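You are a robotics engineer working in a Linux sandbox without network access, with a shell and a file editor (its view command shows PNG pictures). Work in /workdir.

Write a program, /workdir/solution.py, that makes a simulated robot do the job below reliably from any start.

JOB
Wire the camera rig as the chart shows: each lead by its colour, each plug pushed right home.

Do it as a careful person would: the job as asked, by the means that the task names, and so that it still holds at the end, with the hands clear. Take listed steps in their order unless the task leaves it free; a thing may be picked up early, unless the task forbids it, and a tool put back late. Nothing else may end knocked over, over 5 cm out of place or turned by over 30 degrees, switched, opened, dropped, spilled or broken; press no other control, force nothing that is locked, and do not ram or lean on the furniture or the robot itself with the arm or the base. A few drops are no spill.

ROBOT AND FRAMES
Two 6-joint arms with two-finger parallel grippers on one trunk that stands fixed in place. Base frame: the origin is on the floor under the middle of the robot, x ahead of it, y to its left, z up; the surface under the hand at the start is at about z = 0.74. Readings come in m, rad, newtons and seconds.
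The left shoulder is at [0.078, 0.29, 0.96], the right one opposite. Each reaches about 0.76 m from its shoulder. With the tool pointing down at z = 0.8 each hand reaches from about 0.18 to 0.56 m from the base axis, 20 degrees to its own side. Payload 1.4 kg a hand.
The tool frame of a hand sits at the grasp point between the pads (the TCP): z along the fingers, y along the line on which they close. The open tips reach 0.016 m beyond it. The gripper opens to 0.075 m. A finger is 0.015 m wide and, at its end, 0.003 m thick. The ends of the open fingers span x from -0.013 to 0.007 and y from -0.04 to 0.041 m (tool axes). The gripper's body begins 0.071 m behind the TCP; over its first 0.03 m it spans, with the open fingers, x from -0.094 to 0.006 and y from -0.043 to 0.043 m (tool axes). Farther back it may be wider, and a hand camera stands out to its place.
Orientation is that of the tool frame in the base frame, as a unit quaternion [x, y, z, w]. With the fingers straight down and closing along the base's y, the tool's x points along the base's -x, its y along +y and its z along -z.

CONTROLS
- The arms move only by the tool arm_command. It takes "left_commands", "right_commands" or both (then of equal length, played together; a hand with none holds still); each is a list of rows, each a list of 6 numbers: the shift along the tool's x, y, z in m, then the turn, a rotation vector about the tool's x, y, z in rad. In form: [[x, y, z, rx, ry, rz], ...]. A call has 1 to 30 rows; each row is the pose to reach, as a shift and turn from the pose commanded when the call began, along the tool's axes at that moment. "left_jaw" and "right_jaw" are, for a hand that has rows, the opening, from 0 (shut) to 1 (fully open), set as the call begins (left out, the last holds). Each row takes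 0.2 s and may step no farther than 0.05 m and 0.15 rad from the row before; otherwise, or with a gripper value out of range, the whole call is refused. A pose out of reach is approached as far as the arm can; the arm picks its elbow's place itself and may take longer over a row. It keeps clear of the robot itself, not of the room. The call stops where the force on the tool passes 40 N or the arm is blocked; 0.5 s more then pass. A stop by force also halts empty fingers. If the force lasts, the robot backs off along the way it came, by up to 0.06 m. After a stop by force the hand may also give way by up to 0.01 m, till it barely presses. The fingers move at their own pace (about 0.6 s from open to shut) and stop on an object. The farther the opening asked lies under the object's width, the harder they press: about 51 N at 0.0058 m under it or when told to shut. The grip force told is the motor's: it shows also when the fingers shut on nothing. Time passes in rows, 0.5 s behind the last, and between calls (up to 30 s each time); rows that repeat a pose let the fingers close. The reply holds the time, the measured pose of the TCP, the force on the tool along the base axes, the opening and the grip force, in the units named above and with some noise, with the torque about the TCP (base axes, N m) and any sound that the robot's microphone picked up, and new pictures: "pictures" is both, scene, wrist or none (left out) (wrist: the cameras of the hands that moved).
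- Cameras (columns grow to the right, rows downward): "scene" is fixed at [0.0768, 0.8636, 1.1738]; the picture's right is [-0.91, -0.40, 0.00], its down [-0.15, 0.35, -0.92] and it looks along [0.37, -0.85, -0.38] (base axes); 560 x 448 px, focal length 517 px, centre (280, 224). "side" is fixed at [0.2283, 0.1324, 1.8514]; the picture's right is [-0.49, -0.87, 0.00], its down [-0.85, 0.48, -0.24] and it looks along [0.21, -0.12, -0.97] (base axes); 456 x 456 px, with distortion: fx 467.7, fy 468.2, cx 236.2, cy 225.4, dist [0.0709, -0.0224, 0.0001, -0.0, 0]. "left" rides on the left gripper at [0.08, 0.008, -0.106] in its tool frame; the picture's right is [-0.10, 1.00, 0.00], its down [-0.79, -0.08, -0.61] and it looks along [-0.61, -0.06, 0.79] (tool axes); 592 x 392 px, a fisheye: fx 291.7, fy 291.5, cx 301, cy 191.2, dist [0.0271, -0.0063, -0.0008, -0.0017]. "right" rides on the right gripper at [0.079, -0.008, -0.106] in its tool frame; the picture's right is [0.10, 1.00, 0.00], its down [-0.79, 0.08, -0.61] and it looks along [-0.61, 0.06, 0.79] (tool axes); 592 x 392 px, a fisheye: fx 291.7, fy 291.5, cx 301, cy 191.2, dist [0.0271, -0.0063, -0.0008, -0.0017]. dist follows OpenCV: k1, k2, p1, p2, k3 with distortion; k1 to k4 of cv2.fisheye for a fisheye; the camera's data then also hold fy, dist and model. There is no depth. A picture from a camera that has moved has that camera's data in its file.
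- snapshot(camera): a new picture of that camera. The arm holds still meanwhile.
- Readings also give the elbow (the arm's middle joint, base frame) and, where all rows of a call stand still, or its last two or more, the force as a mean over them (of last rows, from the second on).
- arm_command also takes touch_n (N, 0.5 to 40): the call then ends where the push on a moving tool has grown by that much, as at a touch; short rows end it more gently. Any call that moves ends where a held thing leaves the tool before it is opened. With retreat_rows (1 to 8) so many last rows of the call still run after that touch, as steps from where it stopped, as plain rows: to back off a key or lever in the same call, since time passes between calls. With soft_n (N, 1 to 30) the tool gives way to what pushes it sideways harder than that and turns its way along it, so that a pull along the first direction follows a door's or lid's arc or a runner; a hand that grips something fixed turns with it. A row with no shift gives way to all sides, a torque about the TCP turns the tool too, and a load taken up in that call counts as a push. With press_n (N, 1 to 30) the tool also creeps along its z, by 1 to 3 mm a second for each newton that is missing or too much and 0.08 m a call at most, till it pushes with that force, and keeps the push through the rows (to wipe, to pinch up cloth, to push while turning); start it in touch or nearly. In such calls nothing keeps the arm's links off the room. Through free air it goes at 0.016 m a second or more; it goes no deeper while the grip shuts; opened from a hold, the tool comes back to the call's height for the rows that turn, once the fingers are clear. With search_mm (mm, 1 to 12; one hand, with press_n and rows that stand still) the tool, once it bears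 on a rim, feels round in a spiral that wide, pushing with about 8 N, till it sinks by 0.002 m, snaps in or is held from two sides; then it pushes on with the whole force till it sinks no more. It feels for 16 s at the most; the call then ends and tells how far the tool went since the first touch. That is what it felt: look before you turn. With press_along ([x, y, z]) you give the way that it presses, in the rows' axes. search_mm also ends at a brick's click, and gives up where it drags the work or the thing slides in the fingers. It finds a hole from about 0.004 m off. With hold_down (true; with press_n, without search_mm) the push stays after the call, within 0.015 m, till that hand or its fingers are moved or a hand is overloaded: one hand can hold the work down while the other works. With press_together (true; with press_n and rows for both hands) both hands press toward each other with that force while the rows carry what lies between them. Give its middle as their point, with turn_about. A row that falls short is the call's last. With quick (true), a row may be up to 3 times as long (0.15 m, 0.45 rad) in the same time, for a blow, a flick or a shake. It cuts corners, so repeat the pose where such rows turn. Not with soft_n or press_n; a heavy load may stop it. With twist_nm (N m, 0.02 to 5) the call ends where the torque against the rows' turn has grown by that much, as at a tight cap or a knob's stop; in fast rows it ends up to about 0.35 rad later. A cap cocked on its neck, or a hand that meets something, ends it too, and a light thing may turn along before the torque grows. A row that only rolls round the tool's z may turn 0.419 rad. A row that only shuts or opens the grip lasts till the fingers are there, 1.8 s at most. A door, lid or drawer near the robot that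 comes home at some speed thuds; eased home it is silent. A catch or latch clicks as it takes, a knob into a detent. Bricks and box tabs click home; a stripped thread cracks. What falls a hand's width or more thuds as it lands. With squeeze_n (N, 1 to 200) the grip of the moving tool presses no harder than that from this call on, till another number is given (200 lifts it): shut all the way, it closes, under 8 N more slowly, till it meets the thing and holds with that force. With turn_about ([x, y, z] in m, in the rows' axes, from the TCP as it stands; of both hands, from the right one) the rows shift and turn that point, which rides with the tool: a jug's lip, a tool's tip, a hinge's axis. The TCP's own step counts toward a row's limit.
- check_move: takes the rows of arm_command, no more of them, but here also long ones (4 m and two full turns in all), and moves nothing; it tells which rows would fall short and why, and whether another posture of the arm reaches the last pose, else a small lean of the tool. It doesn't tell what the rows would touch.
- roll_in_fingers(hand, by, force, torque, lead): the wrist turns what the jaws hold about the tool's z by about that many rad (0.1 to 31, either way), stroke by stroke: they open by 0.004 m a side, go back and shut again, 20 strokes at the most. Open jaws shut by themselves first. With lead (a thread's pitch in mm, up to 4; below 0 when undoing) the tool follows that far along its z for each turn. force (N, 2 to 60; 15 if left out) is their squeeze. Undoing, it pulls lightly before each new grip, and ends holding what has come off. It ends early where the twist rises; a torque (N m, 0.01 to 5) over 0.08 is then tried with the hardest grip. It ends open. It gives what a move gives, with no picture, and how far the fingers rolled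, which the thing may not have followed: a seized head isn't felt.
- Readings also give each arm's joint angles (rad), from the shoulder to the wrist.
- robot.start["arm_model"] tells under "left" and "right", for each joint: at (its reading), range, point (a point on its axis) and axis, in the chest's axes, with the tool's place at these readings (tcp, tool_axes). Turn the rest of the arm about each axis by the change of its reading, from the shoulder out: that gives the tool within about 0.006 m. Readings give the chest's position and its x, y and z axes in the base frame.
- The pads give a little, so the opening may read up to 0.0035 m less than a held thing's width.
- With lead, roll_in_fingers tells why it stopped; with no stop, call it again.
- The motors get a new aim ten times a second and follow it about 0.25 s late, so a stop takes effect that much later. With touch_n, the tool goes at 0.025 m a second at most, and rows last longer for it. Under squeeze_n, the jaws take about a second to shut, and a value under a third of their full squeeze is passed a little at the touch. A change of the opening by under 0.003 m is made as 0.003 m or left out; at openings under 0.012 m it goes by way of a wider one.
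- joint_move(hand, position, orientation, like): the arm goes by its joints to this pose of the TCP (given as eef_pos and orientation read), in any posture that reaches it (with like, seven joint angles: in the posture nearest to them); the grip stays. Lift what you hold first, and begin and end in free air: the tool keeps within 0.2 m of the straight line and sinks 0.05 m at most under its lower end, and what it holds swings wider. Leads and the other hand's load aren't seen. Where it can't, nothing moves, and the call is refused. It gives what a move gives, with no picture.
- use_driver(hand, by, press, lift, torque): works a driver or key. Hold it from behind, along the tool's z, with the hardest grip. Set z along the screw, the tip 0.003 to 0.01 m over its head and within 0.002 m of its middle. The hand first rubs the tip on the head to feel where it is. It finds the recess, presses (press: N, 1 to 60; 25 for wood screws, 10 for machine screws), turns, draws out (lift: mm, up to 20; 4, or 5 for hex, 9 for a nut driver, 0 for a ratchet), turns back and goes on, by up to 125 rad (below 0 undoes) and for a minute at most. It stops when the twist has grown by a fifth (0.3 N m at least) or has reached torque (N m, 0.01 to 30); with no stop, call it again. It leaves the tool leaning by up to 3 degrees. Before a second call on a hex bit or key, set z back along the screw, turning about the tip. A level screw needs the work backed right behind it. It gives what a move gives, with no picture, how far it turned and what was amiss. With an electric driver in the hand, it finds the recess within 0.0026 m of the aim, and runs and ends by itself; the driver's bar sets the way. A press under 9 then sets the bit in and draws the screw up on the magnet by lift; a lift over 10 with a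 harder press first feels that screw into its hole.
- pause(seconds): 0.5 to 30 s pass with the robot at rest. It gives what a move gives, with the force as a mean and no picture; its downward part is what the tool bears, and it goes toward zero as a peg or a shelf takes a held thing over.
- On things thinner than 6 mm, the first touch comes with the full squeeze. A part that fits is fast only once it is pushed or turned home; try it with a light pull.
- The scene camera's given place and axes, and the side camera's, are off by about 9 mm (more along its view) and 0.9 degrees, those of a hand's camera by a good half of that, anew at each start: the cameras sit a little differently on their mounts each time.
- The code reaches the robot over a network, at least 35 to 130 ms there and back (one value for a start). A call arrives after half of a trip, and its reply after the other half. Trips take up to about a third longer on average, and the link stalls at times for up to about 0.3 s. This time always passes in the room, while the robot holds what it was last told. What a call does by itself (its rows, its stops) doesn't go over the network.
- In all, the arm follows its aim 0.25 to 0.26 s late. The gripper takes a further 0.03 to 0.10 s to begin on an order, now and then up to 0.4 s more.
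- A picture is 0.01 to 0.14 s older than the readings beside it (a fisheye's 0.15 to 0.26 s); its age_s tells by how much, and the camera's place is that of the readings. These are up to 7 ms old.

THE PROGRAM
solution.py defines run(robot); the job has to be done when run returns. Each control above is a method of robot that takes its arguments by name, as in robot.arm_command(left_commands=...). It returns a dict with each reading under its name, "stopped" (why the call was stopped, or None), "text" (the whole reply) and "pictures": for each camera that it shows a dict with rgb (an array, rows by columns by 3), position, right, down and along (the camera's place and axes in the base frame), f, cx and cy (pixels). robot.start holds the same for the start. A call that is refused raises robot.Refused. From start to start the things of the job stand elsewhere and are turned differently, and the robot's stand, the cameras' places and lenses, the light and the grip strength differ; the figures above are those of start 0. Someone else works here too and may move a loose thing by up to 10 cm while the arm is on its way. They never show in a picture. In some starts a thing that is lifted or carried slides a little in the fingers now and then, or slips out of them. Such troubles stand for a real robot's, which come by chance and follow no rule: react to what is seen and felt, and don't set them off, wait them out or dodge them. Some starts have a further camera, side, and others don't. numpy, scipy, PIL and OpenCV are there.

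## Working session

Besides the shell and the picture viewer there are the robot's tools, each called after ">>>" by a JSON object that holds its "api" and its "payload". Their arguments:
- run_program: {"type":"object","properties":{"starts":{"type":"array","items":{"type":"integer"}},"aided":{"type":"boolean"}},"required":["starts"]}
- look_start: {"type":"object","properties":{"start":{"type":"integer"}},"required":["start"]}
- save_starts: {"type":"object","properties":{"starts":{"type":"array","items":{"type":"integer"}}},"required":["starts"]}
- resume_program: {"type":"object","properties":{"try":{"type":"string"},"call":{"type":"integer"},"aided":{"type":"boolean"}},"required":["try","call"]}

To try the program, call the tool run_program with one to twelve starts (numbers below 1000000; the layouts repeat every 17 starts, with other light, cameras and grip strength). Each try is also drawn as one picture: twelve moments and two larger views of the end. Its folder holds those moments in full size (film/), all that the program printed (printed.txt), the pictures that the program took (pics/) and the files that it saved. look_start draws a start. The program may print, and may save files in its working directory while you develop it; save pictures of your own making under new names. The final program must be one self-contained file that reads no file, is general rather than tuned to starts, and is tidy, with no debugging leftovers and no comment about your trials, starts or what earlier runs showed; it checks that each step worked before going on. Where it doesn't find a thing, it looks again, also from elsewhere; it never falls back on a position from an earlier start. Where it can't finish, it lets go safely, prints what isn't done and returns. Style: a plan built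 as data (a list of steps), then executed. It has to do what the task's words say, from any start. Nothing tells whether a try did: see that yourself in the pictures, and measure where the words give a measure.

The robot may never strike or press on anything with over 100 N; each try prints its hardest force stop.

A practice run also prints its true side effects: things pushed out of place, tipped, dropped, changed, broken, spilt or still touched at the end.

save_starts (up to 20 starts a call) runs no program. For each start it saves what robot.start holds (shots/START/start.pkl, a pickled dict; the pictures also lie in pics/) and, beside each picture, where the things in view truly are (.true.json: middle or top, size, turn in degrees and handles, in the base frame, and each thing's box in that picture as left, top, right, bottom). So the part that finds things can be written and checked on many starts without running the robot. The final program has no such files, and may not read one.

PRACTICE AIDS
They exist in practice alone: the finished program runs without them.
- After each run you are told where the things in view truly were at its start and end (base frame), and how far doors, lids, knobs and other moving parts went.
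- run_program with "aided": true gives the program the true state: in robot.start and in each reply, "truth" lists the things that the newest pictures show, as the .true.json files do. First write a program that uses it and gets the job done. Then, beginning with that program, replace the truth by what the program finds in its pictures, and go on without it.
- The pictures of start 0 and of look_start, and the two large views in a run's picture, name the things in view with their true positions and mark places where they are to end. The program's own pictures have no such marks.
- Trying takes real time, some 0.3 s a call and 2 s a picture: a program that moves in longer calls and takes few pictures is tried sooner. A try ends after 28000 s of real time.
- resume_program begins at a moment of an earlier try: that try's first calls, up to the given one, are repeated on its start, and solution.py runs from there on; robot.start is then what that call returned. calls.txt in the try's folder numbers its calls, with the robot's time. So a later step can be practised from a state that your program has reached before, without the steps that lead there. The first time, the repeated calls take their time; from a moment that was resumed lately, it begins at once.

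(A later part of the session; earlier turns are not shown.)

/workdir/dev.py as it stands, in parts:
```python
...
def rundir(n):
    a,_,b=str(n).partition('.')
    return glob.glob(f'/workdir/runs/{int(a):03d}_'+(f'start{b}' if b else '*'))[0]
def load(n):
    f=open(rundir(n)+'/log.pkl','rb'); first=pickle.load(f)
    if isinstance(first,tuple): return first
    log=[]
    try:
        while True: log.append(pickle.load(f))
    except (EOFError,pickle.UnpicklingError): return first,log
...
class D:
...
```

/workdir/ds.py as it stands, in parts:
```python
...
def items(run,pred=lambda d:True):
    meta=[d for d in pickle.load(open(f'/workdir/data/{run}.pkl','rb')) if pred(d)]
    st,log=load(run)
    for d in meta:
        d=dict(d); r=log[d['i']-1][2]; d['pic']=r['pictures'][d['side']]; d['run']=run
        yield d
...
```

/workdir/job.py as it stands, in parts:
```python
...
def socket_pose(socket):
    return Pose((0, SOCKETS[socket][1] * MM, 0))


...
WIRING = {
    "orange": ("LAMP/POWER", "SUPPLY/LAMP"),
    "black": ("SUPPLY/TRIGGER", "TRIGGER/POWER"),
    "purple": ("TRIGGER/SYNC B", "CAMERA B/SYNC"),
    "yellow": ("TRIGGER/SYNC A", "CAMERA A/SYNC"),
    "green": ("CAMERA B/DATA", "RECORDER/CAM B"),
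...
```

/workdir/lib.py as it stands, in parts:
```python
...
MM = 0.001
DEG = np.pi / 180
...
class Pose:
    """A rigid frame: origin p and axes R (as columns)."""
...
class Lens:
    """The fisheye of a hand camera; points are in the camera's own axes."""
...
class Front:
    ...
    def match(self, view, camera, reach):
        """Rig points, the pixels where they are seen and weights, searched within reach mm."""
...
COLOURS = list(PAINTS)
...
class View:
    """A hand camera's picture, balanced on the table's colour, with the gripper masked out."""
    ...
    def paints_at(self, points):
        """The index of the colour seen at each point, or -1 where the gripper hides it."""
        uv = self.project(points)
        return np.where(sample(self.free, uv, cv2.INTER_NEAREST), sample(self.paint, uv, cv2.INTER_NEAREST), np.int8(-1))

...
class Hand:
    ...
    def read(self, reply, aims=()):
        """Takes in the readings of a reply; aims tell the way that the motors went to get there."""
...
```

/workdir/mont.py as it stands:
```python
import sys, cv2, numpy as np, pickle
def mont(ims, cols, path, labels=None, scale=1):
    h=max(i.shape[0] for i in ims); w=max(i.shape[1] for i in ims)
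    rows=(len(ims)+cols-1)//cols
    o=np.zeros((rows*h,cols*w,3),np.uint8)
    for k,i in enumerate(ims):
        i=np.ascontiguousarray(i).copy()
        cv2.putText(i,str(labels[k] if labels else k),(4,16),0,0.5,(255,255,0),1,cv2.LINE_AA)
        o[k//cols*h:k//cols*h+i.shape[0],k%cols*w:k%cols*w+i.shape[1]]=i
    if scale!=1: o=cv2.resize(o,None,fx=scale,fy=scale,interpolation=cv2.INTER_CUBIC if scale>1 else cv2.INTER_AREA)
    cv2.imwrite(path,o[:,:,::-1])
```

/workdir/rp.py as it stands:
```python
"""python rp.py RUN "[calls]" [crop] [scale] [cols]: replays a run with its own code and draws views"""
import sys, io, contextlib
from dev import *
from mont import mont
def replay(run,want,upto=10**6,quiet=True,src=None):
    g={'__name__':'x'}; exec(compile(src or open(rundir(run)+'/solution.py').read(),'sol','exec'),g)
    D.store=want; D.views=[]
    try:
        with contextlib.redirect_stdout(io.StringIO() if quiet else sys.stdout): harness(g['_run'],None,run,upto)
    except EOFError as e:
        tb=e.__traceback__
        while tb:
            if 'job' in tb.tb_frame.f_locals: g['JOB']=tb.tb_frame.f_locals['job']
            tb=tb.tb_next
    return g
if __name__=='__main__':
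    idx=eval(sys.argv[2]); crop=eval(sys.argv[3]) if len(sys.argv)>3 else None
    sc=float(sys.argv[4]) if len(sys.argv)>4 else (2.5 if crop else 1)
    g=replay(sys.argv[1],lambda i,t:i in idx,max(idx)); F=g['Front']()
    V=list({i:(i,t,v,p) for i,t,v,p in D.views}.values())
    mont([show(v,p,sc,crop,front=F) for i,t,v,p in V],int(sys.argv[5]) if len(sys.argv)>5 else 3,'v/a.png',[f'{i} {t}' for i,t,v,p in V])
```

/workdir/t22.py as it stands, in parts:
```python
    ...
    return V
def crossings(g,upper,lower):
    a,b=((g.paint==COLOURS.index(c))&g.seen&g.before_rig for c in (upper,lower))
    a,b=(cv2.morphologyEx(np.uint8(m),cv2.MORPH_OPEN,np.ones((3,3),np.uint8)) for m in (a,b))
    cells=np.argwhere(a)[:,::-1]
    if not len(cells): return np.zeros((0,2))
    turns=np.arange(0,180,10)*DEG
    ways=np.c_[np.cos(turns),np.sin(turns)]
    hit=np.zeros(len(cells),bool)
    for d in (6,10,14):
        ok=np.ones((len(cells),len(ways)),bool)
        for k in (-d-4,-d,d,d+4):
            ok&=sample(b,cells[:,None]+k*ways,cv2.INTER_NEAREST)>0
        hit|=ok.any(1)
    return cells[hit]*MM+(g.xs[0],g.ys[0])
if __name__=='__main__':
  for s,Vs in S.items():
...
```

```bash
cd /workdir && python - <<'EOF'
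s=open('t22.py').read()
i=s.index('def crossings'); j=s.index("if __name__")
s=s[:i]+'''def crossings(g,upper,lower):
    a,b=(cv2.morphologyEx(np.uint8((g.paint==COLOURS.index(c))&g.seen&g.before_rig),cv2.MORPH_OPEN,np.ones((3,3),np.uint8)) for c in (upper,lower))
    cells=np.argwhere(a&cv2.dilate(b,np.ones((15,15),np.uint8)))
    turns=np.arange(0,180,10)*DEG
    steps=np.array([[-d-4,-d,d,d+4] for d in (6,10,14)])[...,None,None]*np.c_[np.cos(turns),np.sin(turns)]
    i,j=np.moveaxis(cells[:,None,None,None]+steps.round().astype(int)+20,-1,0)
    hit=np.pad(b,20)[i,j].all(2).any((1,2))
    return cells[hit,::-1]*MM+(g.xs[0],g.ys[0])
'''+s[j:]
open('t22.py','w').write(s)
EOF
time python t22.py
```

```text
0 
1 wh/re:[7, 0](-155) wh/gr:[1, 1](-201) wh/ye:[46, 32](-185) wh/pu:[2, 0](-228) wh/bl:[558, 2](-240) wh/or:[19, 8](-142) re/wh:[22, 0](-114) re/bl:[89, 89](-120) gr/wh:[12, 0](-212) gr/ye:[4, 4](-204) gr/bl:[14, 13](-135) ye/wh:[99, 18](-172) ye/gr:[41, 35](-163) ye/pu:[43, 42](-215) ye/bl:[90, 84](-93) pu/ye:[4, 1](-213) pu/bl:[42, 39](-200) bl/wh:[51, 7](-237) bl/re:[46, 45](-159) bl/ye:[69, 65](-214) bl/pu:[6, 6](-219) bl/or:[21, 19](-75) or/wh:[166, 140](-48) or/bl:[156, 50](-60)
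2 wh/ye:[9, 3](-158) wh/bl:[439, 70](-235) wh/or:[22, 9](-200) re/bl:[221, 121](-43) ye/wh:[24, 21](-184) ye/bl:[153, 61](-135) pu/bl:[14, 12](-180) bl/wh:[19, 6](-56) bl/re:[64, 29](-127) bl/ye:[27, 19](-157) bl/or:[32, 7](-196) or/wh:[118, 15](-181) or/bl:[61, 40](-170)
3 wh/ye:[22, 20](-261) wh/bl:[1575, 152](-218) wh/or:[15, 11](-128) re/bl:[435, 252](-154) ye/wh:[113, 109](-215) ye/bl:[21, 8](-105) bl/wh:[1034, 64](-210) bl/re:[60, 56](-162) bl/ye:[4, 3](-274) bl/or:[19, 16](-71) or/wh:[198, 160](-124) or/bl:[231, 48](-49)
4 wh/ye:[12, 6](-218) wh/bl:[662, 27](-242) wh/or:[92, 0](-128) re/bl:[523, 279](-108) ye/wh:[86, 44](-65) ye/bl:[74, 67](-48) bl/wh:[63, 12](-224) bl/re:[93, 75](-132) bl/ye:[38, 32](-166) bl/or:[22, 7](-78) or/wh:[324, 0](-143) or/bl:[37, 37](-52)
5 wh/re:[11, 10](-66) wh/ye:[34, 4](-270) wh/bl:[609, 4](-241) wh/or:[76, 5](-164) re/wh:[45, 0](-53) re/gr:[10, 9](-205) re/bl:[317, 252](-63) gr/re:[3, 0](-148) gr/bl:[38, 19](-146) ye/wh:[134, 30](-260) ye/bl:[129, 121](-117) bl/wh:[27, 9](-153) bl/re:[41, 39](-143) bl/gr:[7, 5](-105) bl/ye:[25, 17](-149) bl/or:[24, 21](-122) or/wh:[182, 13](-149) or/bl:[235, 78](-80)
6 wh/gr:[9, 7](-256) wh/ye:[37, 27](-221) wh/bl:[501, 89](-231) wh/or:[61, 15](-193) re/wh:[3, 0](-56) re/bl:[316, 193](-84) gr/wh:[2, 0](-266) gr/ye:[29, 27](-254) gr/bl:[33, 4](-246) ye/wh:[66, 4](-207) ye/gr:[56, 48](-227) ye/bl:[30, 28](-159) pu/bl:[37, 31](-212) bl/wh:[29, 10](-153) bl/re:[49, 49](-86) bl/gr:[6, 0](-244) bl/ye:[28, 20](-173) bl/pu:[28, 26](-193) bl/or:[19, 3](-177) or/wh:[216, 3](-199) or/bl:[20, 7](-161)
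7 wh/ye:[18, 10](-203) wh/bl:[484, 75](-235) wh/or:[15, 7](-143) re/bl:[132, 108](-92) ye/wh:[103, 12](-194) ye/bl:[72, 44](-169) bl/wh:[22, 6](-72) bl/re:[78, 47](-123) bl/ye:[41, 11](-193) bl/or:[26, 15](-143) or/wh:[109, 0](-167) or/bl:[41, 29](-119)
8 wh/ye:[23, 12](-221) wh/pu:[10, 2](-285) wh/bl:[680, 85](-238) wh/or:[72, 71](-179) re/gr:[19, 18](-225) re/bl:[286, 68](-136) gr/re:[3, 0](-152) gr/bl:[13, 0](-200) ye/wh:[25, 16](-104) ye/pu:[21, 0](-282) ye/bl:[86, 48](-125) pu/ye:[8, 0](-236) pu/bl:[9, 7](-277) bl/wh:[61, 14](-240) bl/re:[379, 33](-121) bl/gr:[4, 3](-246) bl/ye:[17, 13](-249) bl/pu:[17, 4](-234) bl/or:[147, 77](-186) or/wh:[133, 0](-131) or/bl:[699, 235](-148)
9 wh/re:[15, 8](-202) wh/ye:[10, 5](-180) wh/bl:[577, 64](-227) wh/or:[28, 2](-191) re/wh:[36, 14](-137) re/bl:[211, 152](-85) ye/wh:[85, 6](-156) ye/bl:[121, 93](-169) bl/wh:[64, 63](-224) bl/re:[78, 55](-118) bl/ye:[24, 15](-175) bl/pu:[1, 0](-146) bl/or:[38, 26](-182) or/wh:[46, 0](-162) or/bl:[41, 27](-156)
10 wh/ye:[51, 7](-194) wh/bl:[640, 11](-232) wh/or:[56, 8](-190) re/gr:[9, 6](-210) re/bl:[477, 207](-67) gr/re:[8, 3](-169) gr/bl:[30, 17](-163) ye/wh:[64, 33](-207) ye/bl:[33, 23](-55) bl/wh:[32, 8](-41) bl/re:[90, 79](-113) bl/gr:[6, 3](-152) bl/ye:[12, 11](-167) or/wh:[221, 2](-195) or/bl:[13, 3](-165)
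11 wh/ye:[12, 6](-158) wh/bl:[1553, 30](-111) wh/or:[30, 0](-229) re/wh:[8, 0](-78) re/bl:[303, 209](-96) ye/wh:[17, 11](-105) ye/bl:[56, 36](-78) ye/or:[12, 11](-216) bl/wh:[697, 6](-32) bl/re:[77, 70](-111) bl/ye:[24, 11](-150) bl/or:[16, 11](-210) or/wh:[36, 0](-206) or/bl:[100, 69](-237)
12 wh/re:[35, 33](-203) wh/ye:[22, 8](-194) wh/bl:[609, 44](-228) wh/or:[38, 2](-194) re/wh:[21, 11](-215) re/bl:[292, 150](-48) ye/wh:[22, 14](-117) ye/bl:[79, 68](-101) bl/wh:[21, 19](-215) bl/re:[57, 45](-95) bl/ye:[35, 18](-183) bl/or:[33, 10](-186) or/wh:[57, 0](-164) or/bl:[66, 52](-155)
13 wh/re:[8, 1](-149) wh/gr:[2, 0](-218) wh/ye:[14, 11](-208) wh/bl:[619, 11](-232) wh/or:[12, 5](-163) re/wh:[73, 4](-101) re/bl:[161, 117](-126) gr/re:[16, 7](-204) gr/bl:[52, 18](-235) ye/wh:[80, 32](-147) ye/bl:[26, 22](-69) bl/wh:[34, 8](-243) bl/re:[73, 52](-155) bl/gr:[1, 0](-239) bl/ye:[12, 12](-172) bl/or:[27, 13](-124) or/wh:[80, 37](-161) or/bl:[54, 50](-94)
14 wh/gr:[2, 1](-258) wh/ye:[36, 6](-175) wh/bl:[1266, 118](-213) wh/or:[21, 13](-132) re/wh:[3, 0](-231) re/gr:[8, 8](-233) re/bl:[379, 181](-148) gr/wh:[9, 2](-116) gr/bl:[4, 0](-116) ye/wh:[86, 6](-108) ye/pu:[23, 21](-204) ye/bl:[78, 72](-45) pu/ye:[2, 2](-225) pu/bl:[36, 4](-206) bl/wh:[648, 5](-210) bl/re:[56, 34](-137) bl/ye:[49, 32](-180) bl/pu:[11, 11](-200) bl/or:[5, 2](-132) or/wh:[184, 61](-147) or/bl:[48, 41](-93)
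15 wh/ye:[87, 26](-245) wh/bl:[559, 0](-235) wh/or:[42, 7](-202) re/wh:[3, 0](-145) re/bl:[115, 94](-86) gr/ye:[5, 0](-269) gr/bl:[16, 13](-230) ye/wh:[60, 47](-201) ye/gr:[34, 28](-232) ye/bl:[48, 27](-151) bl/wh:[12, 0](-203) bl/re:[47, 30](-118) bl/ye:[35, 34](-181) bl/or:[10, 2](-202) or/wh:[133, 5](-182) or/bl:[24, 17](-171)
16 wh/re:[3, 0](-121) wh/gr:[1, 1](-186) wh/ye:[28, 18](-125) wh/bl:[501, 18](-234) wh/or:[22, 18](-155) re/wh:[34, 0](-149) re/bl:[340, 328](-58) gr/wh:[14, 13](-188) gr/ye:[42, 25](-180) gr/pu:[11, 0](-253) gr/bl:[5, 4](-187) ye/wh:[64, 25](-188) ye/gr:[21, 14](-191) ye/bl:[101, 91](-51) pu/gr:[33, 5](-245) bl/wh:[11, 7](-232) bl/re:[45, 25](-106) bl/ye:[21, 18](-121) bl/or:[16, 8](-115) or/wh:[134, 80](-93) or/bl:[64, 43](-80)
real	0m11.427s
user	0m11.354s
sys	0m0.418s
```

```bash
cd /workdir && cat > t23.py <<'EOF'
"""cache note/seat views of run 23 -> data/n*.pkl"""
import sys,re
from rp import *
for r in sys.argv[1:]:
    g=replay(r,lambda i,t:t in('note','seat'),10**6)
    out={}
    for i,t,v,p in D.views:
        out[i]=dict(rgb=np.clip(v.rgb,0,255).astype(np.uint8),free=np.packbits(v.free),open=np.packbits(v.open),glaring=np.packbits(v.glaring),cam=(v.camera.p,v.camera.R),lens=(v.lens.f,v.lens.centre,v.lens.k),plugs=[(s.kind,P.p,P.R) for s,P in p],tag=t)
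    pickle.dump(out,open(f'data/n{r}.pkl','wb')); print(r,len(out)); D.views=[]
EOF
cat > nv.py <<'EOF'
import pickle,re
from lib import *
from dev import rundir
def mkview(v):
    V=View.__new__(View); L=Lens.__new__(Lens); L.f,L.centre,L.k=v['lens']; V.lens=L; V.camera=Pose(*v['cam'])
    V.rgb=v['rgb'].astype(np.float32); sh=V.rgb.shape[:2]; un=lambda k:np.unpackbits(v[k])[:sh[0]*sh[1]].reshape(sh)
    V.free,V.open,V.glaring=un('free'),un('open'),un('glaring')>0; V._paint=None; V.tag=v['tag']
    return V
def views(r): return {i:mkview(v) for i,v in pickle.load(open(f'data/n{r}.pkl','rb')).items()}
def seats(r):
    o={}
    for l in open(rundir(r)+'/out.txt'):
        m=re.match(r'\[(\d+)\] seat (\D+) \d+ .* ([\d.]+) ([\d.]+) \[',l)
        if m and float(m[4])>.5: o.setdefault(m[2],int(m[1]))
    return o
EOF
python t23.py 23.16 23.11 23.9 23.5
cat > t24.py <<'EOF'
from nv import *
from job import WIRING,socket_pose
col={s:c for c,e in WIRING.items() for s in e}
s_=np.arange(3,125,4)*MM
def curves(y):
    P=np.array(list(itertools.product(np.arange(-30,31,3)*DEG,np.arange(-12,12.1,1),np.arange(70,200,10)*MM)))
    th=P[:,:1]+P[:,1:2]*s_; u=np.minimum(s_/P[:,2:],1)
    z=-.0005-.0385*(6*u**2-8*u**3+3*u**4); step=np.sqrt(.004**2-np.diff(z,axis=1,prepend=0)**2)
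    return P,np.stack([-.043-np.cumsum(step*np.cos(th),1),y+np.cumsum(step*np.sin(th),1),z],-1)
for r in ('23.9','23.11'):
    V=views(r); S=seats(r)
    for c,(a,b) in WIRING.items():
        t=max(S[a],S[b])
        for so in (a,b):
            P,C=curves(socket_pose(so).p[1]); tot=0;n=0
            for i,v in V.items():
                if t<=i<t+40 and abs(v.camera.p[1]-C[0,0,1])<.22:
                    p=v.paints_at(C); tot=tot+np.where(p<0,.5,p==COLOURS.index(c)).mean(1); n+=1
            if n: k=tot.argmax(); print(r,so,n,round(tot[k]/n,2),round(P[k,0]/DEG),P[k,1],round(P[k,2]*1e3),(C[k,[7,14,22,30]]-[0,socket_pose(so).p[1],0]).round(3).tolist())
EOF
python t24.py
```

```text
23.16 111
23.11 156
23.9 77
23.5 73
23.9 LAMP/POWER 5 0.71 0 -1.0 180 [[-0.074, -0.001, -0.006], [-0.101, -0.002, -0.016], [-0.13, -0.004, -0.027], [-0.161, -0.007, -0.035]]
23.9 SUPPLY/LAMP 6 0.75 0 -3.0 180 [[-0.074, -0.002, -0.006], [-0.1, -0.005, -0.016], [-0.129, -0.012, -0.027], [-0.159, -0.022, -0.035]]
23.9 SUPPLY/TRIGGER 4 0.73 0 -1.0 180 [[-0.074, -0.001, -0.006], [-0.101, -0.002, -0.016], [-0.13, -0.004, -0.027], [-0.161, -0.007, -0.035]]
23.9 TRIGGER/POWER 6 0.67 -6 0.0 180 [[-0.074, -0.003, -0.006], [-0.1, -0.006, -0.016], [-0.13, -0.009, -0.027], [-0.161, -0.012, -0.035]]
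23.9 TRIGGER/SYNC B 4 0.69 0 2.0 160 [[-0.074, 0.001, -0.007], [-0.099, 0.003, -0.019], [-0.129, 0.008, -0.031], [-0.159, 0.015, -0.037]]
23.9 CAMERA B/SYNC 8 0.68 -3 -5.0 190 [[-0.074, -0.004, -0.005], [-0.099, -0.012, -0.015], [-0.127, -0.024, -0.026], [-0.152, -0.042, -0.034]]
23.9 TRIGGER/SYNC A 3 0.68 -6 10.0 180 [[-0.074, 0.002, -0.006], [-0.099, 0.011, -0.016], [-0.122, 0.03, -0.027], [-0.139, 0.055, -0.035]]
23.9 CAMERA A/SYNC 7 0.79 3 -10.0 180 [[-0.074, -0.004, -0.006], [-0.098, -0.014, -0.016], [-0.12, -0.034, -0.027], [-0.136, -0.06, -0.035]]
23.9 CAMERA B/DATA 2 0.91 3 5.0 180 [[-0.074, 0.004, -0.006], [-0.099, 0.012, -0.016], [-0.126, 0.024, -0.027], [-0.152, 0.042, -0.035]]
23.9 RECORDER/CAM B 9 0.71 0 -8.0 190 [[-0.074, -0.004, -0.005], [-0.099, -0.014, -0.015], [-0.123, -0.031, -0.026], [-0.143, -0.055, -0.034]]
23.9 CAMERA A/DATA 6 0.65 3 1.0 180 [[-0.074, 0.002, -0.006], [-0.1, 0.005, -0.016], [-0.13, 0.009, -0.027], [-0.161, 0.014, -0.035]]
23.9 RECORDER/CAM A 7 0.56 -9 -3.0 190 [[-0.074, -0.006, -0.005], [-0.099, -0.014, -0.015], [-0.127, -0.026, -0.026], [-0.154, -0.04, -0.034]]
23.9 RECORDER/LAN 3 0.71 12 -3.0 180 [[-0.074, 0.005, -0.006], [-0.1, 0.007, -0.016], [-0.13, 0.006, -0.027], [-0.161, 0.002, -0.035]]
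23.9 NETWORK/LAN 2 0.7 6 -7.0 90 [[-0.069, -0.0, -0.017], [-0.09, -0.005, -0.034], [-0.118, -0.018, -0.039], [-0.144, -0.038, -0.039]]
23.11 LAMP/POWER 5 0.84 0 0.0 170 [[-0.074, 0.0, -0.006], [-0.1, 0.0, -0.017], [-0.13, 0.0, -0.029], [-0.161, 0.0, -0.036]]
23.11 SUPPLY/LAMP 7 0.71 0 -2.0 190 [[-0.074, -0.001, -0.005], [-0.101, -0.004, -0.015], [-0.13, -0.008, -0.026], [-0.161, -0.015, -0.034]]
23.11 SUPPLY/TRIGGER 4 0.85 3 0.0 190 [[-0.074, 0.002, -0.005], [-0.101, 0.003, -0.015], [-0.131, 0.005, -0.026], [-0.162, 0.006, -0.034]]
23.11 TRIGGER/POWER 7 0.79 0 -1.0 190 [[-0.074, -0.001, -0.005], [-0.101, -0.002, -0.015], [-0.131, -0.004, -0.026], [-0.161, -0.007, -0.034]]
23.11 TRIGGER/SYNC B 4 0.78 6 2.0 190 [[-0.074, 0.004, -0.005], [-0.1, 0.01, -0.015], [-0.129, 0.017, -0.026], [-0.158, 0.027, -0.034]]
23.11 CAMERA B/SYNC 7 0.79 3 -5.0 190 [[-0.074, -0.001, -0.005], [-0.1, -0.006, -0.015], [-0.129, -0.016, -0.026], [-0.156, -0.03, -0.034]]
23.11 TRIGGER/SYNC A 3 0.88 9 3.0 190 [[-0.074, 0.006, -0.005], [-0.099, 0.014, -0.015], [-0.127, 0.026, -0.026], [-0.154, 0.04, -0.034]]
23.11 CAMERA A/SYNC 7 0.77 0 -9.0 190 [[-0.074, -0.005, -0.005], [-0.098, -0.016, -0.015], [-0.121, -0.035, -0.026], [-0.138, -0.06, -0.034]]
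23.11 CAMERA B/DATA 2 0.88 3 5.0 180 [[-0.074, 0.004, -0.006], [-0.099, 0.012, -0.016], [-0.126, 0.024, -0.027], [-0.152, 0.042, -0.035]]
23.11 RECORDER/CAM B 6 0.74 -3 -7.0 190 [[-0.074, -0.005, -0.005], [-0.098, -0.015, -0.015], [-0.123, -0.032, -0.026], [-0.144, -0.054, -0.034]]
23.11 CAMERA A/DATA 5 0.78 3 6.0 170 [[-0.074, 0.005, -0.006], [-0.098, 0.013, -0.017], [-0.124, 0.028, -0.029], [-0.148, 0.048, -0.036]]
23.11 RECORDER/CAM A 7 0.64 -3 2.0 130 [[-0.073, -0.001, -0.01], [-0.097, 0.0, -0.024], [-0.127, 0.003, -0.036], [-0.158, 0.009, -0.039]]
23.11 RECORDER/LAN 27 0.69 -12 3.0 170 [[-0.074, -0.005, -0.006], [-0.1, -0.007, -0.017], [-0.129, -0.006, -0.029], [-0.16, -0.002, -0.036]]
23.11 NETWORK/LAN 20 0.81 -6 -1.0 190 [[-0.074, -0.004, -0.005], [-0.1, -0.008, -0.015], [-0.13, -0.013, -0.026], [-0.16, -0.02, -0.034]]
```

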